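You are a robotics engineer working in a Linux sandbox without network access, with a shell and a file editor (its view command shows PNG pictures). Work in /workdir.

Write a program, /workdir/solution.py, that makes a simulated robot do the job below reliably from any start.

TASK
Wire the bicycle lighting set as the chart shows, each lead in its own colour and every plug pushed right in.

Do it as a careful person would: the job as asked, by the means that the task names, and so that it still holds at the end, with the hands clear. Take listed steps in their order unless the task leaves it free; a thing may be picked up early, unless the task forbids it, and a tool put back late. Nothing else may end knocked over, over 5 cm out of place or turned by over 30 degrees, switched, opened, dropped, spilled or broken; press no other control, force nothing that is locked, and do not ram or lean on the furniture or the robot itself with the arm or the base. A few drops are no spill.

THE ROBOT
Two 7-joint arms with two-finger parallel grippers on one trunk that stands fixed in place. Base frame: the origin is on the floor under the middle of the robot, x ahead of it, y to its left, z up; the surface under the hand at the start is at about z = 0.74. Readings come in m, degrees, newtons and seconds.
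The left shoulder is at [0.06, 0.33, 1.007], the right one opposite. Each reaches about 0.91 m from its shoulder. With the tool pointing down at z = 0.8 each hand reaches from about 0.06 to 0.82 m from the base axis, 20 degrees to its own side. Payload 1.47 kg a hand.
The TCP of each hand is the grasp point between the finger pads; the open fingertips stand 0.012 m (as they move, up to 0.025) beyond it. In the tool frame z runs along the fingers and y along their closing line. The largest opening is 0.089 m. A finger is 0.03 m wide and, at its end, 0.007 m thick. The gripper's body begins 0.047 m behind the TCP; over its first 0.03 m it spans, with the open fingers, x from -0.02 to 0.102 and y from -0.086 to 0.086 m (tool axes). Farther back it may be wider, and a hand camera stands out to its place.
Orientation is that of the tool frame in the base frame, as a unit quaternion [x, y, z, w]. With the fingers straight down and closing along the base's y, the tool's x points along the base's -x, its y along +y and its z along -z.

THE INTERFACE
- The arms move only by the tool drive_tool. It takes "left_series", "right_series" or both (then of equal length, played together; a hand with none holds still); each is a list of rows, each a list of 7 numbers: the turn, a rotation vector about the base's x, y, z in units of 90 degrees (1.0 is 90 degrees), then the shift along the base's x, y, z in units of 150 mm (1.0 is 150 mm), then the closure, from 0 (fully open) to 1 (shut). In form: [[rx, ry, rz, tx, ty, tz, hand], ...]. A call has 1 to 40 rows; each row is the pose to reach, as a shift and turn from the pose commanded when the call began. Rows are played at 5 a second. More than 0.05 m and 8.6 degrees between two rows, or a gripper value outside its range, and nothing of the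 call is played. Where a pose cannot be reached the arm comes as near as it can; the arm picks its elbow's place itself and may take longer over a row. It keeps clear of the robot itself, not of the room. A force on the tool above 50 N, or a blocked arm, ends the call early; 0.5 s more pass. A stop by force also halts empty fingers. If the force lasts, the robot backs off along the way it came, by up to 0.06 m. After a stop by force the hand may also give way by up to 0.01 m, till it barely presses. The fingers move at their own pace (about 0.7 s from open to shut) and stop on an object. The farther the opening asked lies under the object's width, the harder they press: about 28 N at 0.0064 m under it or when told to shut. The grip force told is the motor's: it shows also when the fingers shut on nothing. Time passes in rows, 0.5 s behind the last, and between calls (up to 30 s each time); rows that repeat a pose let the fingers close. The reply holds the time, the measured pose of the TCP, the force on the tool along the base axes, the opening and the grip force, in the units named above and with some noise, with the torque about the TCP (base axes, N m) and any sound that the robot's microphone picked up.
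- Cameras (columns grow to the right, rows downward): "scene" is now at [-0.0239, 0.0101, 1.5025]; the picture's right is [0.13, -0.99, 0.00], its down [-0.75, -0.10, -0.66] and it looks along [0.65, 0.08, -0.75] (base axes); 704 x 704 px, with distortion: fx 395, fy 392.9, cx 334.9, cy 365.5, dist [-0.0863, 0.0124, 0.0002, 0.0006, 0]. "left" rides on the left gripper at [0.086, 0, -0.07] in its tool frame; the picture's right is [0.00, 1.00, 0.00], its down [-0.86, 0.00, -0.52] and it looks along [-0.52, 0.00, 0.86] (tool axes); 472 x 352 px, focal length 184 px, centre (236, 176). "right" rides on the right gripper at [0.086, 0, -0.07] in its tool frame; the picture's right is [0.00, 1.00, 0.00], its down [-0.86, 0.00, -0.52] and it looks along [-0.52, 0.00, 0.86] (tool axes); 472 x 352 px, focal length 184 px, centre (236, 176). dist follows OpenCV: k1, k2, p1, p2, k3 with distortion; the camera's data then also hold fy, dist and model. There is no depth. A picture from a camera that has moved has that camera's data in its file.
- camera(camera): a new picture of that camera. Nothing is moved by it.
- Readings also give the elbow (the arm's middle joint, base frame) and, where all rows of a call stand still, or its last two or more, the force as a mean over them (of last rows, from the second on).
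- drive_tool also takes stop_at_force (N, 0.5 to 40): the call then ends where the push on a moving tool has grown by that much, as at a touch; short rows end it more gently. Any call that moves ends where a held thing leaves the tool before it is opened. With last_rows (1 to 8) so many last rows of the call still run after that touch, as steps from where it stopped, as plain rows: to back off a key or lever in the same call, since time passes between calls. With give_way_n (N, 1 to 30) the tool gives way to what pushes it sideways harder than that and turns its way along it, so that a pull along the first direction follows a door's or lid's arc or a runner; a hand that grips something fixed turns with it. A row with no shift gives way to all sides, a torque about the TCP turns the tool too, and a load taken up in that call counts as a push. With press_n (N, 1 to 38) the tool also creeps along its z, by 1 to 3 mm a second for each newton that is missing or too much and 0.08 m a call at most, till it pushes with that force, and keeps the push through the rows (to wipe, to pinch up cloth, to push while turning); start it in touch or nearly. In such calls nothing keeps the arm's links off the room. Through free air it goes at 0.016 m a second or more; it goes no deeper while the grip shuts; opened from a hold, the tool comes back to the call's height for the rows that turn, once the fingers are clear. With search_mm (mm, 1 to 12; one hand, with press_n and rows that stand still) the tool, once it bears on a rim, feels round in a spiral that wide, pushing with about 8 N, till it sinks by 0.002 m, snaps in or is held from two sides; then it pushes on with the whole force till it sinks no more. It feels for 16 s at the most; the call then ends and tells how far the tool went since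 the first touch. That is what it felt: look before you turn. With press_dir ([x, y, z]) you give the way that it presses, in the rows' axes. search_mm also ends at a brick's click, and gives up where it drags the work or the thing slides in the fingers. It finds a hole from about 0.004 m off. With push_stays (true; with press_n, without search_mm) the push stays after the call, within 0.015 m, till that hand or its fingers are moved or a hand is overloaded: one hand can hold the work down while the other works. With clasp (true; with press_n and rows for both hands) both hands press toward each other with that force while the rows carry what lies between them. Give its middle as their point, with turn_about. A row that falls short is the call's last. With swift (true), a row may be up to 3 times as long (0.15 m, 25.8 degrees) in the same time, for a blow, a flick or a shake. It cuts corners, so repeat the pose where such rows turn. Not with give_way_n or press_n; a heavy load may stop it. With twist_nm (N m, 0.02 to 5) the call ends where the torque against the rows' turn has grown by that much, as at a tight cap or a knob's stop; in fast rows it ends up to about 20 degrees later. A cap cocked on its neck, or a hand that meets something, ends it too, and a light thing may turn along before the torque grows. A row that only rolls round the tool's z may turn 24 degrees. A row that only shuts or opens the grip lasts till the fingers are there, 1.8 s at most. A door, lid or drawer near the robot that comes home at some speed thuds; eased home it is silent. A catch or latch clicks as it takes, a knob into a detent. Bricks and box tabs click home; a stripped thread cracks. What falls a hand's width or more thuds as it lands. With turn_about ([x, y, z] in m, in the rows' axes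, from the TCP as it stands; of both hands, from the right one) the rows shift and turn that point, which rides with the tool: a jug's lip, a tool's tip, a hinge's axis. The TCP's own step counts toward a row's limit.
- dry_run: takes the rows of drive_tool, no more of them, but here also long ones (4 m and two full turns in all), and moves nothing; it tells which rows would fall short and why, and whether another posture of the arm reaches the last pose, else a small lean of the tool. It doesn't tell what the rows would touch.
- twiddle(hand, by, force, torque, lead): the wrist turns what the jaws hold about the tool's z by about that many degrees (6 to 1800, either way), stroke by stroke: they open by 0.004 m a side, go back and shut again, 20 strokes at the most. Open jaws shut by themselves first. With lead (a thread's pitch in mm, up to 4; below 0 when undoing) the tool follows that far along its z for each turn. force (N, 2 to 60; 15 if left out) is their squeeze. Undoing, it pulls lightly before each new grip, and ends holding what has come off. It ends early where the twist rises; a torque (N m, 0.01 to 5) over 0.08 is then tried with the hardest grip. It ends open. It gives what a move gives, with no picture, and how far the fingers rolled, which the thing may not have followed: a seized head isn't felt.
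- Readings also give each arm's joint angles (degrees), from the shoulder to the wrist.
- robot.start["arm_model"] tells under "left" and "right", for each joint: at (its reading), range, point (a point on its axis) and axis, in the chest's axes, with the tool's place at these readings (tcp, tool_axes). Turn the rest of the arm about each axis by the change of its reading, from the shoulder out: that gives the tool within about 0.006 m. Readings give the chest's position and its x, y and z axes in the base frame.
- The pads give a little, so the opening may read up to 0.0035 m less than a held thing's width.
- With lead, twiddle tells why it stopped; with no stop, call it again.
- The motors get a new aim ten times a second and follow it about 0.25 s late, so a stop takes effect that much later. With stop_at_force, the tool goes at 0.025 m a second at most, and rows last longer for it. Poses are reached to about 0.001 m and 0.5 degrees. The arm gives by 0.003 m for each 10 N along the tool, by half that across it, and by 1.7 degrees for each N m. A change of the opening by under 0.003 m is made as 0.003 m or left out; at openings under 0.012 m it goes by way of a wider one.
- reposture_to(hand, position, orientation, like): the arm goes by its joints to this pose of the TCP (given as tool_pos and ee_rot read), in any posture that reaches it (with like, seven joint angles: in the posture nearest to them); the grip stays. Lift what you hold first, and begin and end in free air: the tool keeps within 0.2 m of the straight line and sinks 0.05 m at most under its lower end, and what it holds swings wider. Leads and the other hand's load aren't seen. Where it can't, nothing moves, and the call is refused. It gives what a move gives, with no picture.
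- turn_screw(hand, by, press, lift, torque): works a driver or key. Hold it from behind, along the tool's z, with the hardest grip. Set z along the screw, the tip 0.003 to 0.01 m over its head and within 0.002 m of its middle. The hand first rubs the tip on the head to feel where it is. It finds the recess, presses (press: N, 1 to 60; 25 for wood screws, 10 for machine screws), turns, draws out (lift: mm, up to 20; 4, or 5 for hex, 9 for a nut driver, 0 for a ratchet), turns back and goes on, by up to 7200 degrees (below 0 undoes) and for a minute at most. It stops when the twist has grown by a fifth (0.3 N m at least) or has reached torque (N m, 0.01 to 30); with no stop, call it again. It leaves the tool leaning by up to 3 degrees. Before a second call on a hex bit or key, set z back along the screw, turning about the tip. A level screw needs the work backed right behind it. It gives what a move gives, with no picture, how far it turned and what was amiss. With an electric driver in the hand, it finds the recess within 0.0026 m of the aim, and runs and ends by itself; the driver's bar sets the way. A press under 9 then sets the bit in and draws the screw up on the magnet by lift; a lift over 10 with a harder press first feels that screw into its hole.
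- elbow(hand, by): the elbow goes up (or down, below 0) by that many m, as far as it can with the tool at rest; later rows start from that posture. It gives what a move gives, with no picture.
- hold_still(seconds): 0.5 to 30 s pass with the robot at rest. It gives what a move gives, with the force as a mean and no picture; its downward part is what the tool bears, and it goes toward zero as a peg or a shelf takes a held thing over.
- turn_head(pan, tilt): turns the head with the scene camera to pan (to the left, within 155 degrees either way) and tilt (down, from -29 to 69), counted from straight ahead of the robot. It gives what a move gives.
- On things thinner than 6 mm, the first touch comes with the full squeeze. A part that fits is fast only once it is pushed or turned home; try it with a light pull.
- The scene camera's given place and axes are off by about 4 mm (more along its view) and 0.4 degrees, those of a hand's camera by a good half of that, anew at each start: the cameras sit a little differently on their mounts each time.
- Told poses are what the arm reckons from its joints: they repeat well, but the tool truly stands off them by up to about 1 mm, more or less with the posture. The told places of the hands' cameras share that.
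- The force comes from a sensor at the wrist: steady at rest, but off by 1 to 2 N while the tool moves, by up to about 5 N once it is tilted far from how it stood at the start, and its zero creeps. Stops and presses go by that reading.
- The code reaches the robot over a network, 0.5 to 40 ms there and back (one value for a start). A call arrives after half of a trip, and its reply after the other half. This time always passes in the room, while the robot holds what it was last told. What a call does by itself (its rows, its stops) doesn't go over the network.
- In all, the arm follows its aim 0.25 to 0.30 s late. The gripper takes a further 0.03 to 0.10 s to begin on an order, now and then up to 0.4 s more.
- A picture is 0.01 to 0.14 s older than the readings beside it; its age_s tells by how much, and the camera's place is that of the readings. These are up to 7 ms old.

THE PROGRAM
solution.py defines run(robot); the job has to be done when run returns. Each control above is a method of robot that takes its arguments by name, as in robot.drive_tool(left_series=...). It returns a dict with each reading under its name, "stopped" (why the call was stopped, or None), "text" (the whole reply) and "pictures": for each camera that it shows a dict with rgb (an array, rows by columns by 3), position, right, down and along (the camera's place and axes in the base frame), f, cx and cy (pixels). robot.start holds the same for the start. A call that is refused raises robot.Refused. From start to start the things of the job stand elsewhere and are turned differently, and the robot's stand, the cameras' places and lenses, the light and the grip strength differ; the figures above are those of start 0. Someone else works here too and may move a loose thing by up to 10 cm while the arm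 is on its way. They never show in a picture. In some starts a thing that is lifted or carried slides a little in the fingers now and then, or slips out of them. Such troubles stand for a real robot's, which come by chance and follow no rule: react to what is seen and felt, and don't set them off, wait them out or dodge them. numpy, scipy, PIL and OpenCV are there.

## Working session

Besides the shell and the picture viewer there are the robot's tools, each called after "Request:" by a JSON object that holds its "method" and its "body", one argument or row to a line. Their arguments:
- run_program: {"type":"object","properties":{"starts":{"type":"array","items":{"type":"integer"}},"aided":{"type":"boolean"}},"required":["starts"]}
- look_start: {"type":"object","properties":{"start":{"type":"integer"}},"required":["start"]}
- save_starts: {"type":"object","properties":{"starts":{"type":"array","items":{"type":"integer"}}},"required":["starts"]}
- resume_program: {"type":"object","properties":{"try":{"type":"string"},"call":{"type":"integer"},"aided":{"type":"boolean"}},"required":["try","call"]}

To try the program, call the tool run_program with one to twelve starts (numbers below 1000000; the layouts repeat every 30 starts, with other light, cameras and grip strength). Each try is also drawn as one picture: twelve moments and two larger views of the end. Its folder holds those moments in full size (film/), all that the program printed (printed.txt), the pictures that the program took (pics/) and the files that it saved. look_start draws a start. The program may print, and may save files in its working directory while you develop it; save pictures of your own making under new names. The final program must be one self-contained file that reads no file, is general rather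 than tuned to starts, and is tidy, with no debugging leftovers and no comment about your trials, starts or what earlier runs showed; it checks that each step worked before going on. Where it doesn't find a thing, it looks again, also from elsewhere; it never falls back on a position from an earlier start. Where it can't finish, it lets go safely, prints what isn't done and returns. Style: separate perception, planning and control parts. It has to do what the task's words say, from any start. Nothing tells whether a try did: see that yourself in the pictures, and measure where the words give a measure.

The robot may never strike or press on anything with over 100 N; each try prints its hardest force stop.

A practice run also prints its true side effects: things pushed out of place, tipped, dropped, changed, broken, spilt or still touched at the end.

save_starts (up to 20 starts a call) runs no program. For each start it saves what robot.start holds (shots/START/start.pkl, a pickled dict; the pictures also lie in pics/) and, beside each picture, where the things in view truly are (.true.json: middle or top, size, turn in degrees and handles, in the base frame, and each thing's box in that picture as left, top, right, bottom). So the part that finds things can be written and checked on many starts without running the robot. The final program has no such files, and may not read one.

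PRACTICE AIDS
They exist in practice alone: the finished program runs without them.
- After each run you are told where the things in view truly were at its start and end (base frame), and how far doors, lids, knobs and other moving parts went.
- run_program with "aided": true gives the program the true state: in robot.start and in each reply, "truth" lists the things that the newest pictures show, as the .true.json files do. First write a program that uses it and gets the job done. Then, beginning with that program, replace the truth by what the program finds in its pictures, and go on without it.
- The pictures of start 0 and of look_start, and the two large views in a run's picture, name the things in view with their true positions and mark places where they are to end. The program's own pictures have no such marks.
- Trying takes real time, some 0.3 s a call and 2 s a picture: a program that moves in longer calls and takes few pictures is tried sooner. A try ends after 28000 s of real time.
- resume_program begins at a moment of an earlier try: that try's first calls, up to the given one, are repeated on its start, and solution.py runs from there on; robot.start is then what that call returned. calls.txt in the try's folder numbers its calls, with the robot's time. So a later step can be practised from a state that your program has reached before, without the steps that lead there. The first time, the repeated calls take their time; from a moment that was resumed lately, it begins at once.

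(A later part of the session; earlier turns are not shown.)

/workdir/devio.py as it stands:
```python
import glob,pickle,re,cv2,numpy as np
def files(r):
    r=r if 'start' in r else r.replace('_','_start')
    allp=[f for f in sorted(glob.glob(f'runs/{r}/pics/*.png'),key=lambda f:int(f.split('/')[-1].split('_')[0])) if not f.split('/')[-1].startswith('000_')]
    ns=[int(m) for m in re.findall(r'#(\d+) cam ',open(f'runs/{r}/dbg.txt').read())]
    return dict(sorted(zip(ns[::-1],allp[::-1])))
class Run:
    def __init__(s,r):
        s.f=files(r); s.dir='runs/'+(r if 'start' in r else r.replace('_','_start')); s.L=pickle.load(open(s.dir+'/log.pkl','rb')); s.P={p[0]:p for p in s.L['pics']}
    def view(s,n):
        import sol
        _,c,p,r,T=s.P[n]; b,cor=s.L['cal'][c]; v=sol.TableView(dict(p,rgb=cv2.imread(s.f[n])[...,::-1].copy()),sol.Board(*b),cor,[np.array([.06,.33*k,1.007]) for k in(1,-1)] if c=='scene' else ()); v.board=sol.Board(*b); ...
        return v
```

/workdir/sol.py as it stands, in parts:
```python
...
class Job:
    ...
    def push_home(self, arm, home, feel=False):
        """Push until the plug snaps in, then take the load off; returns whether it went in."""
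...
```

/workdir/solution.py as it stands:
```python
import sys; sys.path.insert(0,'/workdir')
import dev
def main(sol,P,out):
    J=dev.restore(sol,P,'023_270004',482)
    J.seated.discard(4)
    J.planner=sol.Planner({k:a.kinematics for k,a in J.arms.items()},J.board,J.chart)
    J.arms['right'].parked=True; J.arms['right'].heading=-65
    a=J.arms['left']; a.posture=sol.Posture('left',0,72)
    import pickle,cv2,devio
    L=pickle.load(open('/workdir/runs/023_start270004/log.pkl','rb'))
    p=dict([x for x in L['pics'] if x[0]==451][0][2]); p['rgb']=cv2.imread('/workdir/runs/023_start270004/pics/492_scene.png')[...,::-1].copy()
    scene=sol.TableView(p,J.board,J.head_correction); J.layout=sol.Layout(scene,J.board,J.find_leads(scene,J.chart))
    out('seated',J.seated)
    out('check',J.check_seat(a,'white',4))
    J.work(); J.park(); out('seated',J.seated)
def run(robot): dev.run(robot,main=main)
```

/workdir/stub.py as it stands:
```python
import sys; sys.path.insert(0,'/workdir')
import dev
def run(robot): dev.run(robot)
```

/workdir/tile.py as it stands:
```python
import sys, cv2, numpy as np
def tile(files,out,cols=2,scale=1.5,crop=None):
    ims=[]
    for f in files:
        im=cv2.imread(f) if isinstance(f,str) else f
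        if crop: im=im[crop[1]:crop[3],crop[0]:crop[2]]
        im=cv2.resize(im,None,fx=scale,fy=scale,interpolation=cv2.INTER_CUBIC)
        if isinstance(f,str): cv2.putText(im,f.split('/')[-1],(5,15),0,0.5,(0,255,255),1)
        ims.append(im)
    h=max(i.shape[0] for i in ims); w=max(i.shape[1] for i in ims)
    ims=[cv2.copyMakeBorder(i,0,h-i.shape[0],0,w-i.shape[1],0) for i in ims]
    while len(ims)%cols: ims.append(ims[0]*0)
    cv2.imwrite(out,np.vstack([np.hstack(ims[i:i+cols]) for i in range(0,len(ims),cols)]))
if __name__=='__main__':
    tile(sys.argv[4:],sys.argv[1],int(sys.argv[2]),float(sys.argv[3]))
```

View /workdir/runs/031_start270004/film.png

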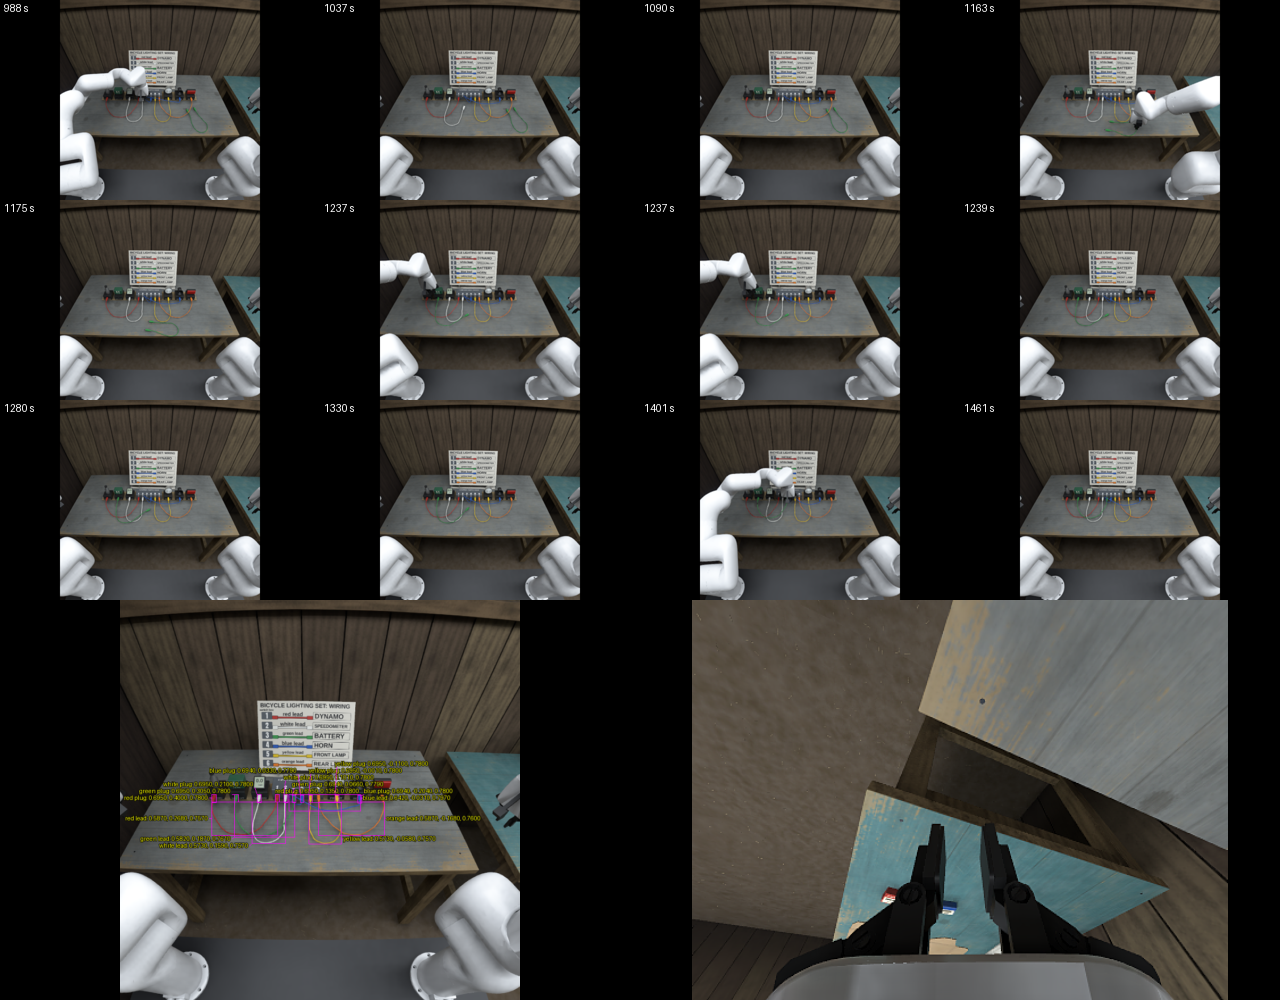

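```bash
cd /workdir; cp stub.py solution.py; python -c "print([n%30 for n in (300029,310024,320010,330001,340022,350013,360005,370026,380017,390008,400030,410021)])"
```

```text
[29, 4, 0, 1, 2, 3, 5, 6, 7, 8, 10, 11]
```

Request:
{"method": "run_program", "body": {
  "starts": [300029,310024,320010,330001,340022,350013,360005,370026,380017,390008,400030,410021]
}}

```text
start 300029: the program ran to its end; ended at 1224 s after 644 calls; force stops 0; side effects: none; picture: runs/032_start300029/film.png
truly, at the start (base frame, m): red lead middle [0.409, 0.1, 0.748]; red plug middle [0.534, 0.133, 0.747], turned -92.0 degrees; red plug middle [0.531, 0.067, 0.747], turned -92.0 degrees; green lead middle [0.371, -0.214, 0.742]; green plug middle [0.494, -0.178, 0.746], turned -88.0 degrees; green plug middle [0.496, -0.244, 0.746], turned -88.0 degrees; white lead middle [0.469, 0.318, 0.743]; white plug middle [0.548, 0.419, 0.746], turned -53.0 degrees; white plug middle [0.588, 0.366, 0.746], turned -53.0 degrees; yellow lead middle [0.498, 0.014, 0.743]; yellow plug middle [0.595, 0.101, 0.746], turned -95.0 degrees; yellow plug middle [0.59, 0.035, 0.746], turned -95.0 degrees; blue lead middle [0.337, 0.152, 0.74]; blue plug middle [0.457, 0.196, 0.746], turned -85.0 degrees; blue plug middle [0.463, 0.131, 0.746], turned -85.0 degrees; orange lead middle [0.471, -0.222, 0.745]
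truly, at the end (base frame, m): red lead middle [0.537, 0.269, 0.762]; red plug middle [0.645, 0.4, 0.78], turned -90.0 degrees; red plug middle [0.644, 0.135, 0.78], turned -91.0 degrees; green lead middle [0.532, 0.187, 0.759]; green plug middle [0.645, 0.305, 0.78], turned -90.0 degrees; green plug middle [0.645, 0.067, 0.78], turned -91.0 degrees; white lead middle [0.523, 0.16, 0.759]; white plug middle [0.645, 0.21, 0.779], turned -90.0 degrees; white plug middle [0.645, 0.101, 0.78], turned -90.0 degrees; yellow lead middle [0.555, -0.113, 0.76]; yellow plug middle [0.645, -0.001, 0.78], turned -90.0 degrees; yellow plug middle [0.645, -0.11, 0.78], turned -90.0 degrees; blue lead middle [0.532, -0.087, 0.759]; blue plug middle [0.645, 0.033, 0.78], turned -90.0 degrees; blue plug middle [0.645, -0.205, 0.78], turned -91.0 degrees; orange lead middle [0.536, -0.168, 0.758]
0 setbacks; [] ['#644 all leads are in'] calls 644 real 1528 sim 1224.0

start 310024: the program ran to its end; ended at 1405 s after 732 calls; force stops 0; side effects: none; picture: runs/032_start310024/film.png
truly, at the start (base frame, m): red lead middle [0.526, 0.076, 0.744]; red plug middle [0.626, 0.155, 0.746], turned -66.0 degrees; red plug middle [0.654, 0.095, 0.746], turned -69.0 degrees; green lead middle [0.485, -0.321, 0.743]; green plug middle [0.595, -0.257, 0.746], turned -75.0 degrees; green plug middle [0.613, -0.32, 0.746], turned -75.0 degrees; white lead middle [0.403, 0.367, 0.742]; white plug middle [0.519, 0.42, 0.746], turned -81.0 degrees; white plug middle [0.53, 0.355, 0.746], turned -81.0 degrees; yellow lead middle [0.542, 0.009, 0.744]; yellow plug middle [0.665, -0.03, 0.746], turned -123.0 degrees; yellow plug middle [0.629, -0.085, 0.746], turned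 -123.0 degrees; blue lead middle [0.499, 0.274, 0.743]; blue plug middle [0.62, 0.316, 0.746], turned -85.0 degrees; blue plug middle [0.625, 0.251, 0.746], turned -85.0 degrees; orange lead middle [0.474, -0.175, 0.743]
truly, at the end (base frame, m): red lead middle [0.587, 0.268, 0.758]; red plug middle [0.695, 0.4, 0.78], turned -90.0 degrees; red plug middle [0.695, 0.135, 0.78], turned -90.0 degrees; green lead middle [0.582, 0.187, 0.762]; green plug middle [0.695, 0.305, 0.78], turned -90.0 degrees; green plug middle [0.695, 0.067, 0.78], turned -90.0 degrees; white lead middle [0.573, 0.161, 0.757]; white plug middle [0.695, 0.21, 0.779], turned -90.0 degrees; white plug middle [0.695, 0.101, 0.779], turned -90.0 degrees; yellow lead middle [0.573, -0.055, 0.756]; yellow plug middle [0.695, -0.001, 0.779], turned -90.0 degrees; yellow plug middle [0.695, -0.11, 0.78], turned -90.0 degrees; blue lead middle [0.582, -0.087, 0.76]; blue plug middle [0.695, 0.033, 0.779], turned -90.0 degrees; blue plug middle [0.695, -0.205, 0.78], turned -90.0 degrees; orange lead middle [0.587, -0.168, 0.759]
1 setbacks; ["#480 trying again: the fingers can't get at the white plug"] ['#732 all leads are in'] calls 732 real 1735 sim 1404.8

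start 320010: the program ran to its end; ended at 1515 s after 759 calls; force stops 0; side effects: none; picture: runs/032_start320010/film.png
truly, at the start (base frame, m): red lead middle [0.422, 0.095, 0.744]; red plug middle [0.532, 0.159, 0.746], turned -74.0 degrees; red plug middle [0.551, 0.096, 0.746], turned -77.0 degrees; green lead middle [0.417, -0.306, 0.743]; green plug middle [0.529, -0.244, 0.746], turned -76.0 degrees; green plug middle [0.545, -0.308, 0.746], turned -76.0 degrees; white lead middle [0.371, 0.432, 0.743]; white plug middle [0.499, 0.432, 0.746], turned -105.0 degrees; white plug middle [0.482, 0.368, 0.746], turned -105.0 degrees; yellow lead middle [0.373, 0.048, 0.743]; yellow plug middle [0.498, 0.021, 0.747], turned -114.0 degrees; yellow plug middle [0.469, -0.037, 0.746], turned -115.0 degrees; blue lead middle [0.325, 0.304, 0.743]; blue plug middle [0.447, 0.266, 0.746], turned -122.0 degrees; blue plug middle [0.412, 0.21, 0.746], turned -122.0 degrees; orange lead middle [0.431, -0.051, 0.744]
truly, at the end (base frame, m): red lead middle [0.487, 0.268, 0.758]; red plug middle [0.595, 0.4, 0.78], turned -90.0 degrees; red plug middle [0.595, 0.135, 0.78], turned -90.0 degrees; green lead middle [0.482, 0.188, 0.762]; green plug middle [0.595, 0.305, 0.779], turned -90.0 degrees; green plug middle [0.595, 0.067, 0.78], turned -90.0 degrees; white lead middle [0.474, 0.159, 0.758]; white plug middle [0.595, 0.21, 0.78], turned -90.0 degrees; white plug middle [0.595, 0.101, 0.78], turned -90.0 degrees; yellow lead middle [0.473, -0.059, 0.758]; yellow plug middle [0.594, -0.001, 0.78], turned -89.0 degrees; yellow plug middle [0.595, -0.11, 0.78], turned -90.0 degrees; blue lead middle [0.555, -0.097, 0.776]; blue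 plug middle [0.595, -0.205, 0.78], turned -90.0 degrees; blue plug middle [0.595, 0.033, 0.78], turned 90.0 degrees; orange lead middle [0.487, -0.167, 0.758]
3 setbacks; ["#466 trying again: the white cord isn't where it was seen", "#481 trying again: the white cord isn't where it was seen", "#554 trying again: the fingers can't get at the white plug"] ['#759 all leads are in'] calls 759 real 1904 sim 1514.7

start 330001: the program ran to its end; ended at 1082 s after 571 calls; force stops 0; side effects: none; picture: runs/032_start330001/film.png
truly, at the start (base frame, m): red lead middle [0.387, 0.078, 0.743]; red plug middle [0.549, 0.094, 0.746], turned -84.0 degrees; red plug middle [0.458, -0.006, 0.746], turned -112.0 degrees; green lead middle [0.491, -0.306, 0.743]; green plug middle [0.618, -0.292, 0.746], turned -99.0 degrees; green plug middle [0.608, -0.357, 0.746], turned -99.0 degrees; white lead middle [0.393, 0.37, 0.743]; white plug middle [0.517, 0.399, 0.746], turned -92.0 degrees; white plug middle [0.515, 0.333, 0.746], turned -92.0 degrees; yellow lead middle [0.433, -0.051, 0.743]; yellow plug middle [0.564, -0.045, 0.746], turned -98.0 degrees; yellow plug middle [0.546, -0.107, 0.746], turned -107.0 degrees; blue lead middle [0.43, 0.216, 0.743]; blue plug middle [0.558, 0.207, 0.746], turned -109.0 degrees; blue plug middle [0.537, 0.145, 0.746], turned -109.0 degrees; orange lead middle [0.445, -0.173, 0.743]
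truly, at the end (base frame, m): red lead middle [0.537, 0.218, 0.758]; red plug middle [0.645, 0.35, 0.78], turned -90.0 degrees; red plug middle [0.645, 0.085, 0.78], turned -90.0 degrees; green lead middle [0.532, 0.138, 0.762]; green plug middle [0.645, 0.255, 0.78], turned -90.0 degrees; green plug middle [0.645, 0.017, 0.78], turned -90.0 degrees; white lead middle [0.523, 0.106, 0.757]; white plug middle [0.645, 0.16, 0.779], turned -90.0 degrees; white plug middle [0.645, 0.051, 0.78], turned -90.0 degrees; yellow lead middle [0.524, -0.11, 0.757]; yellow plug middle [0.645, -0.051, 0.78], turned -90.0 degrees; yellow plug middle [0.645, -0.16, 0.78], turned -90.0 degrees; blue lead middle [0.532, -0.137, 0.76]; blue plug middle [0.645, -0.017, 0.779], turned -90.0 degrees; blue plug middle [0.645, -0.255, 0.78], turned -90.0 degrees; orange lead middle [0.537, -0.216, 0.759]
0 setbacks; [] ['#571 all leads are in'] calls 571 real 1387 sim 1082.2

start 340022: the program ran to its end; ended at 1287 s after 647 calls; force stops 0; side effects: none; picture: runs/032_start340022/film.png
truly, at the start (base frame, m): red lead middle [0.401, 0.014, 0.743]; red plug middle [0.497, 0.102, 0.746], turned -61.0 degrees; red plug middle [0.524, 0.042, 0.746], turned -63.0 degrees; green lead middle [0.403, -0.3, 0.743]; green plug middle [0.531, -0.305, 0.746], turned -107.0 degrees; green plug middle [0.511, -0.368, 0.746], turned -107.0 degrees; white lead middle [0.364, 0.399, 0.743]; white plug middle [0.49, 0.42, 0.746], turned -95.0 degrees; white plug middle [0.484, 0.354, 0.746], turned -95.0 degrees; yellow lead middle [0.405, -0.108, 0.744]; yellow plug middle [0.524, -0.064, 0.746], turned -83.0 degrees; yellow plug middle [0.534, -0.129, 0.746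], turned -88.0 degrees; blue lead middle [0.359, 0.142, 0.743]; blue plug middle [0.446, 0.236, 0.746], turned -58.0 degrees; blue plug middle [0.481, 0.18, 0.746], turned -58.0 degrees; orange lead middle [0.383, -0.165, 0.744]
truly, at the end (base frame, m): red lead middle [0.487, 0.22, 0.758]; red plug middle [0.595, 0.35, 0.78], turned -90.0 degrees; red plug middle [0.595, 0.085, 0.78], turned -91.0 degrees; green lead middle [0.482, 0.135, 0.76]; green plug middle [0.595, 0.255, 0.779], turned -90.0 degrees; green plug middle [0.595, 0.017, 0.779], turned -90.0 degrees; white lead middle [0.473, 0.11, 0.757]; white plug middle [0.595, 0.16, 0.78], turned -90.0 degrees; white plug middle [0.595, 0.051, 0.779], turned -90.0 degrees; yellow lead middle [0.474, -0.107, 0.758]; yellow plug middle [0.595, -0.16, 0.779], turned 90.0 degrees; yellow plug middle [0.595, -0.051, 0.78], turned 90.0 degrees; blue lead middle [0.482, -0.136, 0.763]; blue plug middle [0.595, -0.017, 0.78], turned -90.0 degrees; blue plug middle [0.595, -0.255, 0.78], turned -90.0 degrees; orange lead middle [0.487, -0.215, 0.76]
0 setbacks; [] ['#647 all leads are in'] calls 647 real 1660 sim 1287.2

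start 350013: the program ran to its end; ended at 1141 s after 589 calls; force stops 0; side effects: none; picture: runs/032_start350013/film.png
truly, at the start (base frame, m): red lead middle [0.434, -0.004, 0.743]; red plug middle [0.547, 0.026, 0.746], turned -75.0 degrees; red plug middle [0.565, -0.038, 0.746], turned -75.0 degrees; green lead middle [0.416, -0.475, 0.743]; green plug middle [0.531, -0.419, 0.746], turned -79.0 degrees; green plug middle [0.544, -0.483, 0.746], turned -79.0 degrees; white lead middle [0.445, 0.389, 0.743]; white plug middle [0.572, 0.372, 0.746], turned -112.0 degrees; white plug middle [0.547, 0.311, 0.746], turned -112.0 degrees; yellow lead middle [0.35, -0.08, 0.743]; yellow plug middle [0.478, -0.069, 0.746], turned -100.0 degrees; yellow plug middle [0.466, -0.134, 0.746], turned -100.0 degrees; blue lead middle [0.431, 0.171, 0.743]; blue plug middle [0.557, 0.147, 0.746], turned -115.0 degrees; blue plug middle [0.529, 0.088, 0.746], turned -115.0 degrees; orange lead middle [0.41, -0.321, 0.743]
truly, at the end (base frame, m): red lead middle [0.489, 0.18, 0.759]; red plug middle [0.595, 0.3, 0.78], turned -89.0 degrees; red plug middle [0.595, 0.035, 0.78], turned -91.0 degrees; green lead middle [0.482, 0.088, 0.762]; green plug middle [0.595, 0.205, 0.78], turned -90.0 degrees; green plug middle [0.595, -0.033, 0.78], turned -90.0 degrees; white lead middle [0.473, 0.059, 0.758]; white plug middle [0.595, 0.11, 0.78], turned -90.0 degrees; white plug middle [0.595, 0.001, 0.78], turned -91.0 degrees; yellow lead middle [0.473, -0.156, 0.757]; yellow plug middle [0.595, -0.101, 0.78], turned -90.0 degrees; yellow plug middle [0.595, -0.21, 0.78], turned -90.0 degrees; blue lead middle [0.482, -0.185, 0.761]; blue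 plug middle [0.595, -0.067, 0.78], turned -90.0 degrees; blue plug middle [0.595, -0.305, 0.78], turned -90.0 degrees; orange lead middle [0.487, -0.268, 0.759]
0 setbacks; [] ['#589 all leads are in'] calls 589 real 1370 sim 1141.1

start 360005: the program ran to its end; ended at 1071 s after 589 calls; force stops 0; side effects: none; picture: runs/032_start360005/film.png
truly, at the start (base frame, m): red lead middle [0.477, -0.014, 0.743]; red plug middle [0.595, 0.036, 0.746], turned -82.0 degrees; red plug middle [0.605, -0.029, 0.746], turned -82.0 degrees; green lead middle [0.467, -0.504, 0.743]; green plug middle [0.576, -0.437, 0.746], turned -73.0 degrees; green plug middle [0.595, -0.5, 0.746], turned -73.0 degrees; white lead middle [0.387, 0.302, 0.743]; white plug middle [0.508, 0.258, 0.746], turned -125.0 degrees; white plug middle [0.47, 0.204, 0.746], turned -125.0 degrees; yellow lead middle [0.472, -0.141, 0.743]; yellow plug middle [0.6, -0.149, 0.746], turned -109.0 degrees; yellow plug middle [0.579, -0.212, 0.746], turned -109.0 degrees; blue lead middle [0.389, 0.059, 0.744]; blue plug middle [0.504, 0.139, 0.746], turned -69.0 degrees; blue plug middle [0.51, 0.058, 0.747], turned -69.0 degrees; orange lead middle [0.47, -0.333, 0.743]
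truly, at the end (base frame, m): red lead middle [0.537, 0.119, 0.758]; red plug middle [0.645, 0.25, 0.78], turned -90.0 degrees; red plug middle [0.645, -0.015, 0.78], turned -90.0 degrees; green lead middle [0.532, 0.037, 0.762]; green plug middle [0.645, 0.155, 0.78], turned -90.0 degrees; green plug middle [0.645, -0.083, 0.78], turned -90.0 degrees; white lead middle [0.523, 0.009, 0.758]; white plug middle [0.645, 0.06, 0.78], turned -90.0 degrees; white plug middle [0.645, -0.049, 0.78], turned -90.0 degrees; yellow lead middle [0.525, -0.219, 0.757]; yellow plug middle [0.645, -0.151, 0.78], turned -90.0 degrees; yellow plug middle [0.645, -0.26, 0.78], turned -90.0 degrees; blue lead middle [0.532, -0.236, 0.761]; blue plug middle [0.644, -0.117, 0.78], turned -90.0 degrees; blue plug middle [0.645, -0.355, 0.779], turned -90.0 degrees; orange lead middle [0.537, -0.318, 0.759]
0 setbacks; [] ['#589 all leads are in'] calls 589 real 1309 sim 1070.8

start 370026: the program ran to its end; ended at 1442 s after 758 calls; force stops 0; side effects: none; picture: runs/032_start370026/film.png
truly, at the start (base frame, m): red lead middle [0.414, -0.038, 0.743]; red plug middle [0.535, 0.005, 0.746], turned -85.0 degrees; red plug middle [0.54, -0.061, 0.746], turned -85.0 degrees; green lead middle [0.428, -0.414, 0.743]; green plug middle [0.555, -0.396, 0.746], turned -97.0 degrees; green plug middle [0.547, -0.462, 0.746], turned -97.0 degrees; white lead middle [0.346, 0.227, 0.745]; white plug middle [0.434, 0.313, 0.746], turned -60.0 degrees; white plug middle [0.464, 0.277, 0.746], turned -54.0 degrees; yellow lead middle [0.368, -0.174, 0.743]; yellow plug middle [0.489, -0.133, 0.746], turned -86.0 degrees; yellow plug middle [0.494, -0.199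, 0.746], turned -86.0 degrees; blue lead middle [0.359, 0.155, 0.743]; blue plug middle [0.486, 0.178, 0.746], turned -90.0 degrees; blue plug middle [0.48, 0.113, 0.746], turned -96.0 degrees; orange lead middle [0.436, -0.294, 0.743]
truly, at the end (base frame, m): red lead middle [0.487, 0.118, 0.759]; red plug middle [0.595, 0.25, 0.78], turned -90.0 degrees; red plug middle [0.595, -0.015, 0.78], turned -90.0 degrees; green lead middle [0.482, 0.037, 0.761]; green plug middle [0.595, 0.155, 0.78], turned -89.0 degrees; green plug middle [0.595, -0.083, 0.78], turned -90.0 degrees; white lead middle [0.473, 0.005, 0.757]; white plug middle [0.595, 0.06, 0.78], turned -90.0 degrees; white plug middle [0.595, -0.049, 0.78], turned -90.0 degrees; yellow lead middle [0.473, -0.207, 0.756]; yellow plug middle [0.595, -0.151, 0.78], turned -90.0 degrees; yellow plug middle [0.595, -0.26, 0.779], turned -90.0 degrees; blue lead middle [0.482, -0.234, 0.76]; blue plug middle [0.594, -0.117, 0.779], turned -90.0 degrees; blue plug middle [0.595, -0.355, 0.78], turned -90.0 degrees; orange lead middle [0.487, -0.315, 0.76]
2 setbacks; ["#275 trying again: the fingers can't get at the orange plug", '#423 trying again: the fingers met something beside the blue'] ['#758 all leads are in'] calls 758 real 1806 sim 1441.9

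start 380017: the program ran to its end; ended at 1029 s after 570 calls; force stops 0; side effects: none; picture: runs/032_start380017/film.png
truly, at the start (base frame, m): red lead middle [0.462, 0.107, 0.743]; red plug middle [0.589, 0.118, 0.746], turned -100.0 degrees; red plug middle [0.578, 0.053, 0.746], turned -100.0 degrees; green lead middle [0.394, -0.221, 0.743]; green plug middle [0.514, -0.175, 0.746], turned -84.0 degrees; green plug middle [0.521, -0.241, 0.746], turned -84.0 degrees; white lead middle [0.381, 0.379, 0.743]; white plug middle [0.493, 0.442, 0.746], turned -75.0 degrees; white plug middle [0.51, 0.379, 0.746], turned -75.0 degrees; yellow lead middle [0.428, -0.064, 0.743]; yellow plug middle [0.551, -0.027, 0.746], turned -88.0 degrees; yellow plug middle [0.553, -0.093, 0.746], turned -88.0 degrees; blue lead middle [0.493, 0.247, 0.743]; blue plug middle [0.61, 0.299, 0.746], turned -81.0 degrees; blue plug middle [0.62, 0.233, 0.746], turned -81.0 degrees; orange lead middle [0.494, -0.197, 0.747]
truly, at the end (base frame, m): red lead middle [0.537, 0.268, 0.757]; red plug middle [0.644, 0.399, 0.779], turned -89.0 degrees; red plug middle [0.645, 0.135, 0.78], turned -90.0 degrees; green lead middle [0.532, 0.185, 0.761]; green plug middle [0.645, 0.305, 0.779], turned -90.0 degrees; green plug middle [0.645, 0.067, 0.779], turned -90.0 degrees; white lead middle [0.523, 0.158, 0.757]; white plug middle [0.645, 0.21, 0.78], turned -90.0 degrees; white plug middle [0.644, 0.101, 0.779], turned -90.0 degrees; yellow lead middle [0.523, -0.053, 0.757]; yellow plug middle [0.645, -0.001, 0.78], turned -90.0 degrees; yellow plug middle [0.645, -0.11, 0.78], turned -90.0 degrees; blue lead middle [0.532, -0.086, 0.761]; blue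 plug middle [0.645, 0.033, 0.78], turned -90.0 degrees; blue plug middle [0.645, -0.205, 0.78], turned -90.0 degrees; orange lead middle [0.537, -0.168, 0.762]
0 setbacks; [] ['#570 all leads are in'] calls 570 real 1280 sim 1028.7

start 390008: the program ran to its end; ended at 1323 s after 697 calls; force stops 0; side effects: none; picture: runs/032_start390008/film.png
truly, at the start (base frame, m): red lead middle [0.462, 0.067, 0.744]; red plug middle [0.574, 0.134, 0.746], turned -74.0 degrees; red plug middle [0.588, 0.069, 0.747], turned -74.0 degrees; green lead middle [0.538, -0.351, 0.743]; green plug middle [0.662, -0.318, 0.746], turned -90.0 degrees; green plug middle [0.661, -0.384, 0.746], turned -90.0 degrees; white lead middle [0.54, 0.375, 0.743]; white plug middle [0.659, 0.421, 0.746], turned -85.0 degrees; white plug middle [0.666, 0.356, 0.746], turned -85.0 degrees; yellow lead middle [0.496, -0.004, 0.744]; yellow plug middle [0.619, 0.027, 0.746], turned -89.0 degrees; yellow plug middle [0.621, -0.039, 0.746], turned -88.0 degrees; blue lead middle [0.452, 0.268, 0.743]; blue plug middle [0.58, 0.259, 0.746], turned -103.0 degrees; blue plug middle [0.565, 0.217, 0.746], turned -108.0 degrees; orange lead middle [0.442, -0.198, 0.743]
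truly, at the end (base frame, m): red lead middle [0.588, 0.273, 0.762]; red plug middle [0.695, 0.135, 0.78], turned 90.0 degrees; red plug middle [0.695, 0.4, 0.78], turned 90.0 degrees; green lead middle [0.582, 0.187, 0.761]; green plug middle [0.695, 0.305, 0.78], turned -90.0 degrees; green plug middle [0.695, 0.067, 0.78], turned -90.0 degrees; white lead middle [0.573, 0.158, 0.757]; white plug middle [0.695, 0.21, 0.78], turned -90.0 degrees; white plug middle [0.695, 0.101, 0.78], turned -90.0 degrees; yellow lead middle [0.574, -0.053, 0.756]; yellow plug middle [0.695, -0.001, 0.78], turned -90.0 degrees; yellow plug middle [0.695, -0.11, 0.78], turned -90.0 degrees; blue lead middle [0.582, -0.087, 0.76]; blue plug middle [0.695, 0.033, 0.78], turned -89.0 degrees; blue plug middle [0.695, -0.205, 0.78], turned -91.0 degrees; orange lead middle [0.589, -0.168, 0.759]
1 setbacks; ["#176 trying again: the fingers can't get at the orange plug"] ['#697 all leads are in'] calls 697 real 1665 sim 1323.0

start 400030: the program ran to its end; ended at 1362 s after 715 calls; force stops 0; side effects: none; picture: runs/032_start400030/film.png
truly, at the start (base frame, m): red lead middle [0.408, 0.041, 0.745]; red plug middle [0.535, 0.049, 0.747], turned -101.0 degrees; red plug middle [0.523, -0.026, 0.746], turned -106.0 degrees; green lead middle [0.372, -0.467, 0.743]; green plug middle [0.487, -0.411, 0.746], turned -79.0 degrees; green plug middle [0.5, -0.476, 0.746], turned -79.0 degrees; white lead middle [0.378, 0.24, 0.743]; white plug middle [0.477, 0.322, 0.746], turned -65.0 degrees; white plug middle [0.505, 0.262, 0.746], turned -65.0 degrees; yellow lead middle [0.424, -0.164, 0.743]; yellow plug middle [0.53, -0.13, 0.746], turned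 -66.0 degrees; yellow plug middle [0.556, -0.19, 0.746], turned -66.0 degrees; blue lead middle [0.412, 0.059, 0.744]; blue plug middle [0.492, 0.161, 0.746], turned -56.0 degrees; blue plug middle [0.53, 0.107, 0.746], turned -55.0 degrees; orange lead middle [0.346, -0.234, 0.743]
truly, at the end (base frame, m): red lead middle [0.507, 0.158, 0.77]; red plug middle [0.595, 0.3, 0.78], turned 91.0 degrees; red plug middle [0.594, 0.035, 0.779], turned 90.0 degrees; green lead middle [0.486, 0.102, 0.764]; green plug middle [0.595, 0.205, 0.78], turned -90.0 degrees; green plug middle [0.595, -0.033, 0.779], turned -90.0 degrees; white lead middle [0.476, 0.071, 0.757]; white plug middle [0.595, 0.11, 0.78], turned -90.0 degrees; white plug middle [0.595, 0.001, 0.78], turned -90.0 degrees; yellow lead middle [0.478, -0.127, 0.756]; yellow plug middle [0.595, -0.101, 0.78], turned -90.0 degrees; yellow plug middle [0.595, -0.21, 0.78], turned -90.0 degrees; blue lead middle [0.484, -0.19, 0.762]; blue plug middle [0.595, -0.067, 0.78], turned -90.0 degrees; blue plug middle [0.595, -0.305, 0.779], turned -90.0 degrees; orange lead middle [0.487, -0.268, 0.758]
3 setbacks; ['#239 trying again: the fingers met something beside the blue', '#255 trying again: something lies close to the blue cord', "#529 trying again: the green cord isn't where it was seen"] ['#715 all leads are in'] calls 715 real 1799 sim 1362.5

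start 410021: the program ran to its end; ended at 1269 s after 641 calls; force stops 0; side effects: none; picture: runs/032_start410021/film.png
truly, at the start (base frame, m): red lead middle [0.487, 0.092, 0.744]; red plug middle [0.616, 0.085, 0.746], turned -109.0 degrees; red plug middle [0.594, 0.022, 0.746], turned -109.0 degrees; green lead middle [0.373, -0.441, 0.743]; green plug middle [0.464, -0.351, 0.746], turned -60.0 degrees; green plug middle [0.497, -0.408, 0.746], turned -60.0 degrees; white lead middle [0.451, 0.278, 0.743]; white plug middle [0.562, 0.34, 0.746], turned -75.0 degrees; white plug middle [0.58, 0.277, 0.746], turned -79.0 degrees; yellow lead middle [0.473, -0.21, 0.743]; yellow plug middle [0.556, -0.132, 0.746], turned -74.0 degrees; yellow plug middle [0.612, -0.184, 0.746], turned -66.0 degrees; blue lead middle [0.467, 0.16, 0.743]; blue plug middle [0.591, 0.192, 0.746], turned -92.0 degrees; blue plug middle [0.59, 0.126, 0.747], turned -90.0 degrees; orange lead middle [0.469, -0.243, 0.744]
truly, at the end (base frame, m): red lead middle [0.537, 0.166, 0.758]; red plug middle [0.645, 0.3, 0.78], turned -90.0 degrees; red plug middle [0.645, 0.035, 0.78], turned -90.0 degrees; green lead middle [0.532, 0.087, 0.761]; green plug middle [0.645, 0.205, 0.78], turned -90.0 degrees; green plug middle [0.645, -0.033, 0.78], turned -90.0 degrees; white lead middle [0.523, 0.06, 0.758]; white plug middle [0.645, 0.11, 0.78], turned -90.0 degrees; white plug middle [0.645, 0.001, 0.78], turned -90.0 degrees; yellow lead middle [0.523, -0.159, 0.758]; yellow plug middle [0.645, -0.101, 0.78], turned -90.0 degrees; yellow plug middle [0.645, -0.21, 0.78], turned -90.0 degrees; blue lead middle [0.532, -0.189, 0.762]; blue plug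 middle [0.645, -0.067, 0.78], turned -89.0 degrees; blue plug middle [0.645, -0.305, 0.78], turned -90.0 degrees; orange lead middle [0.537, -0.268, 0.758]
0 setbacks; [] ['#641 all leads are in'] calls 641 real 1654 sim 1268.9
```

```bash
cd /workdir; cat pairs.py; ls runs | grep 032; for r in runs/032_*; do echo $r; grep "seating_gap" $r/dbg.txt | tail -12 | awk '{printf "%s:%.2f ", substr($3,1,1), $NF*1000}'; echo; grep -c "push_home.*True" $r/dbg.txt; grep -c "push_home.*False" $r/dbg.txt; done
```

```text
import sys
from devio import *
from tile import tile
ims=[]
lo,hi=0,9999
for n,f in [x for r in sys.argv[1:] for x in files(r).items()]:
    if lo<=n<=hi:
        im=cv2.imread(f)
        if 'scene' in f: im=cv2.resize(im[250:560,190:606],(472,352),interpolation=cv2.INTER_CUBIC)
        cv2.putText(im,f'{n}',(3,13),0,0.45,(0,255,255),1); ims.append(im)
tile(ims,'v/a.png',4,1)
032_start300029
032_start310024
032_start320010
032_start330001
032_start340022
032_start350013
032_start360005
032_start370026
032_start380017
032_start390008
032_start400030
032_start410021
runs/032_start300029
r:-0.50 g:-0.25 w:0.00 r:-0.50 w:0.00 g:-0.25 b:0.00 y:0.00 o:0.75 y:-0.50 b:-0.75 o:-0.50 
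12
0
runs/032_start310024
r:-1.25 g:-0.75 w:-0.50 r:-0.25 w:0.50 g:-0.25 b:0.25 y:0.25 o:-0.25 y:0.25 b:0.00 o:0.00 
12
0
runs/032_start320010
r:-2.75 g:-2.50 w:-3.00 r:-3.00 w:-3.00 g:-3.00 b:-3.00 y:-3.00 o:-3.00 y:0.00 b:-1.00 o:-0.75 
12
0
runs/032_start330001
r:-1.25 g:-0.75 w:0.25 r:-0.25 w:0.00 g:0.25 b:0.50 y:0.00 o:-0.25 y:-0.25 b:0.00 o:-0.50 
12
0
runs/032_start340022
r:-0.75 g:0.00 w:-0.75 r:-1.00 w:0.00 g:-0.50 b:-0.75 y:-1.25 o:-0.50 y:-0.50 b:-0.75 o:-1.25 
12
0
runs/032_start350013
r:-0.50 g:-0.25 w:0.50 r:-0.25 w:0.25 g:0.00 b:0.00 y:0.75 o:-0.50 y:0.25 b:0.00 o:-0.75 
12
0
runs/032_start360005
r:-0.75 g:-1.00 w:0.25 r:-0.75 w:0.00 g:0.00 b:-0.25 y:0.25 o:-0.50 y:-0.25 b:-0.25 o:-0.75 
12
0
runs/032_start370026
r:-0.50 g:-0.25 w:-0.25 r:-0.25 w:0.00 g:-0.25 b:1.00 y:-0.25 o:-0.75 y:-0.50 b:-1.00 o:-1.00 
12
0
runs/032_start380017
r:-0.25 g:-0.25 w:-0.50 r:-0.50 w:0.00 g:0.00 b:-0.75 y:0.00 o:-0.25 y:-0.50 b:-0.25 o:-0.25 
12
0
runs/032_start390008
r:-0.75 g:-0.25 w:-0.50 r:-0.25 w:0.50 g:0.25 b:0.50 y:0.00 o:-0.25 y:0.00 b:0.00 o:-0.25 
12
0
runs/032_start400030
w:0.50 r:1.50 r:1.25 w:0.00 g:1.50 g:1.50 b:-0.75 y:0.25 o:-0.75 y:-0.75 b:0.50 o:0.00 
12
2
runs/032_start410021
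r:0.00 g:0.00 w:0.25 r:-0.50 w:0.00 g:0.25 b:0.00 y:-0.25 o:-0.25 y:0.00 b:-0.25 o:0.00 
12
0
```

```bash
cd /workdir; grep -h "calibrate" runs/032_*/dbg.txt | cut -c1-220; python lg.py 032_320010 0 9999 g; ls runs/032_start320010 runs/032_start320010/film
```

```text
calibrate [[pic, pic, pic, pic], Board(666.0,44.0,0.00)] -> [Board(660.6,49.8,0.02), [-0.0028 -0.0018 -0.0029  0.0001 -0.0012  0.002 ]] 
calibrate [[pic, pic, pic, pic], Board(666.0,44.0,0.00)] -> [Board(658.4,51.1,-0.01), [-0.0009  0.0002 -0.0008  0.0015  0.0014 -0.0004]] 
calibrate [[pic, pic, pic, pic], Board(706.0,50.0,-0.30)] -> [Board(708.6,48.7,0.05), [-0.0019 -0.0035 -0.0005 -0.0005  0.002  -0.0019]] 
calibrate [[pic, pic, pic, pic], Board(706.0,50.0,-0.30)] -> [Board(709.8,47.7,0.01), [-0.0008 -0.0005 -0.0014  0.0006 -0.0043 -0.0059]] 
calibrate [[pic, pic, pic, pic], Board(608.0,52.0,-0.30)] -> [Board(608.7,50.4,0.04), [-0.0009 -0.0012 -0.0047 -0.005   0.0015  0.0008]] 
calibrate [[pic, pic, pic, pic], Board(608.0,52.0,-0.30)] -> [Board(608.7,48.7,0.16), [-0.0011  0.0011 -0.0062 -0.0002 -0.0021 -0.0002]] 
calibrate [[pic, pic, pic, pic], Board(666.0,0.0,0.30)] -> [Board(658.6,-0.5,0.02), [ 0.0015  0.0008  0.004  -0.0015 -0.0032 -0.0008]] 
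calibrate [[pic, pic, pic, pic], Board(666.0,0.0,0.30)] -> [Board(659.4,-0.4,0.03), [ 0.0013 -0.0007  0.0038  0.0007  0.001   0.002 ]] 
calibrate [[pic, pic, pic, pic], Board(606.0,0.0,-0.30)] -> [Board(610.2,-0.3,-0.00), [ 0.001   0.0007 -0.0018 -0.0017  0.0024 -0.0005]] 
calibrate [[pic, pic, pic, pic], Board(606.0,0.0,-0.30)] -> [Board(610.5,0.6,-0.08), [-0.0011 -0.0016 -0.0017 -0.     -0.0011 -0.0041]] 
calibrate [[pic, pic, pic, pic], Board(606.0,-56.0,-0.30)] -> [Board(611.0,-49.6,0.05), [-0.0002 -0.0006  0.0007  0.001  -0.0024 -0.0032]] 
calibrate [[pic, pic, pic, pic], Board(606.0,-56.0,-0.30)] -> [Board(609.6,-48.9,0.02), [-0.0018 -0.0011 -0.0002  0.002  -0.0007  0.0022]] 
calibrate [[pic, pic, pic, pic], Board(662.0,-100.0,-0.60)] -> [Board(658.6,-100.5,0.03), [-0.0015  0.0003 -0.0013  0.0028  0.001   0.0023]] 
calibrate [[pic, pic, pic, pic], Board(662.0,-100.0,-0.60)] -> [Board(660.0,-101.0,0.01), [ 0.0001  0.0004  0.0017 -0.002  -0.0017  0.0009]] 
calibrate [[pic, pic, pic, pic], Board(598.0,-106.0,0.00)] -> None 
calibrate [[pic, pic, pic, pic], Board(598.0,-106.0,0.00)] -> [Board(610.4,-134.4,0.05), [-0.0006 -0.0007 -0.0006  0.002   0.0021  0.0058]] 
calibrate [[pic, pic, pic, pic], Board(598.0,-106.0,0.00)] -> [Board(610.1,-100.0,0.01), [-0.0016 -0.001  -0.0018  0.0032  0.0006  0.0023]] 
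calibrate [[pic, pic, pic, pic], Board(598.0,-106.0,0.00)] -> [Board(610.6,-100.0,0.05), [-0.001  -0.0004 -0.0007  0.001  -0.001   0.0051]] 
calibrate [[pic, pic, pic, pic], Board(598.0,-106.0,0.00)] -> [Board(610.4,-99.9,-0.05), [-0.0019 -0.0005 -0.0018  0.0015 -0.0007  0.0015]] 
calibrate [[pic, pic, pic, pic], Board(656.0,46.0,-0.30)] -> [Board(658.6,49.2,0.07), [-0.0018  0.001  -0.0004  0.0017 -0.0013  0.0028]] 
calibrate [[pic, pic, pic, pic], Board(656.0,46.0,-0.30)] -> [Board(660.9,48.6,0.02), [-0.0001 -0.0009 -0.0011  0.0006 -0.0008  0.0009]] 
calibrate [[pic, pic, pic, pic], Board(704.0,46.0,0.00)] -> [Board(710.0,48.6,0.04), [-0.0016  0.0014 -0.0068 -0.0009  0.0013 -0.0007]] 
calibrate [[pic, pic, pic, pic], Board(704.0,46.0,0.00)] -> [Board(710.9,49.5,-0.10), [ 0.0004  0.0003 -0.0007 -0.003  -0.0013  0.0008]] 
calibrate [[pic, pic, pic, pic], Board(598.0,-54.0,0.00)] -> [Board(609.4,-49.7,0.16), [ 0.0024 -0.0012  0.001   0.0043  0.0041  0.0083]] 
calibrate [[pic, pic, pic, pic], Board(598.0,-54.0,0.00)] -> [Board(609.8,-48.5,0.19), [-0.0009 -0.0034 -0.0013 -0.0011  0.0001  0.001 ]] 
calibrate [[pic, pic, pic, pic], Board(664.0,-52.0,-0.30)] -> [Board(659.4,-50.0,-0.11), [-0.0012  0.0012  0.0059  0.0023  0.0031 -0.0001]] 
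calibrate [[pic, pic, pic, pic], Board(664.0,-52.0,-0.30)] -> [Board(658.7,-50.3,0.10), [ 0.0006 -0.0007  0.0052  0.0006 -0.0057  0.0008]] 
 => chart: 1 - red - DYNAMO => chart: 2 - white - SPEEDOMETER => chart: 3 - green - BATTERY => chart: 4 - blue - HORN => chart: 5 - yellow - FRONT LAMP => chart: 6 - orange - REAR LAMP
S41 W(orange, right0/72, (529,-132,746 y-25), 11  True short [-0.6 -1.4  0.2] gap-0.001 => orange plug is in
S75 W(orange, right0/20, (555,-76,746 y-3), 8  True short [-1.3 -1.7  0.1] gap-0.0015 => orange plug is in
S108 S(yellow right0/20 (307,80,742 y-105) end (331,-155,805 y-84) 
S132 S(yellow right0/20 (311,-168,742 y-79) end (331,-155,805 y-87) 
S156 W(yellow, right0/20, (514,-131,746 y-10), 7  True short [-0.8 -1.5  0. ] gap-0.0015 => yellow plug is in
S188 W(yellow, right0/20, (519,-188,746 y-26), 9  True short [-1.4 -1.6  0. ] gap-0.0015 => yellow plug is in
S221 S(blue right0/20 (294,262,742 y-28) end (381,-392,805 y-51)  short1.8
S246 S(blue right1/20 (437,-302,745 y81) end (380,-308,805 y69) 
S270 W(blue, right0/20, (362,-469,746 y-172), 6  True short [-1.7 -1.2 -0.4] gap-0.001 => blue plug is in
S305 W(blue, right0/20, (363,-199,746 y-163), 10  True short [-1.4 -1.6  0.4] gap-0.001 => blue plug is in
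S339 W(red, left0/72, (530,157,746 y23), 0  True short [-1.1 -0.4  0.1] gap-0.00075 => red plug is in
S372 S(red left0/20 (516,154,745 y131) end (471,184,773 y142) 
S395 P(red, left1/0, (512,149,746 y-51), (498,134,746 y-59) 
S420 W(red, right0/20, (497,135,746 y-61), 3  True short [-2.9 -1.4 -0.1] gap-0.002 => red plug is in
S454 S(white left1/40 (313,421,742 y-128) end (301,69,805 y-92) => the white cord isn't where it was seen
S469 S(white left1/20 (333,445,742 y-127) end (315,102,805 y-134) => the white cord isn't where it was seen
S484 S(white left0/20 (322,393,742 y149) end (317,36,805 y136) 
S508 W(white, left0/40, (428,208,746 y45), 2 L True short [-0.8  0.   0.4] gap-0.001 => white plug is in
S542 W(white, right0/20, (473,3,746 y-48), 4 CHL => the fingers can't get at the white plug
S557 S(white right0/20 (432,48,745 y-37) end (387,108,773 y-40) 
S580 W(white, right0/20, (430,65,746 y-50), 4  True short [-2.5 -1.6 -0.3] gap-0.0015 => white plug is in
S614 S(green right0/20 (334,-298,742 y-112) end (334,-142,805 y-30) 
S638 W(green, left0/40, (305,47,746 y96), 1  [F#664 -12.2, 1.1, 3.0] True short [-3.2 -0.1  1.7] gap2.602e-18 => green plug is in
S673 W(green, right0/20, (455,56,746 y-58), 5  True short [-2.8 -1.6 -0.2] gap-0.00125 => green plug is in
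S673 inspect [] gap-0.00275 gap-0.0025 gap-0.003 gap-0.003 gap-0.003 gap-0.003 gap-0.003 gap-0.003 gap-0.003 gap2.602e-18 gap-0.001 gap-0.00075 => all leads are in
runs/032_start320010:
__pycache__
calls.txt
dbg.txt
film
film.png
log.pkl
pics
printed.txt
sol_used.py
solution.py

runs/032_start320010/film:
00_0s.png
01_78s.png
02_135s.png
03_271s.png
04_405s.png
05_645s.png
06_744s.png
07_947s.png
08_1070s.png
09_1254s.png
10_1402s.png
11_1515s.png
```

```bash
cd /workdir; cat > ends.py <<'EOF'
import sys,glob,cv2
from tile import tile
ims=[]
for d in sorted(glob.glob(f'runs/{sys.argv[1]}_*')):
    f=sorted(glob.glob(d+'/film/*.png'))
    f=[x for x in f if 'end' not in x] or f
    im=cv2.imread(f[-1]); 
    im=cv2.resize(im[270:480,140:560],None,fx=1.5,fy=1.5,interpolation=cv2.INTER_CUBIC)
    cv2.putText(im,d[5:],(3,13),0,0.5,(0,255,255),1); ims.append(im)
tile(ims,'v/a.png',3,1)
EOF
python ends.py 032
```

```text
(no output)
```

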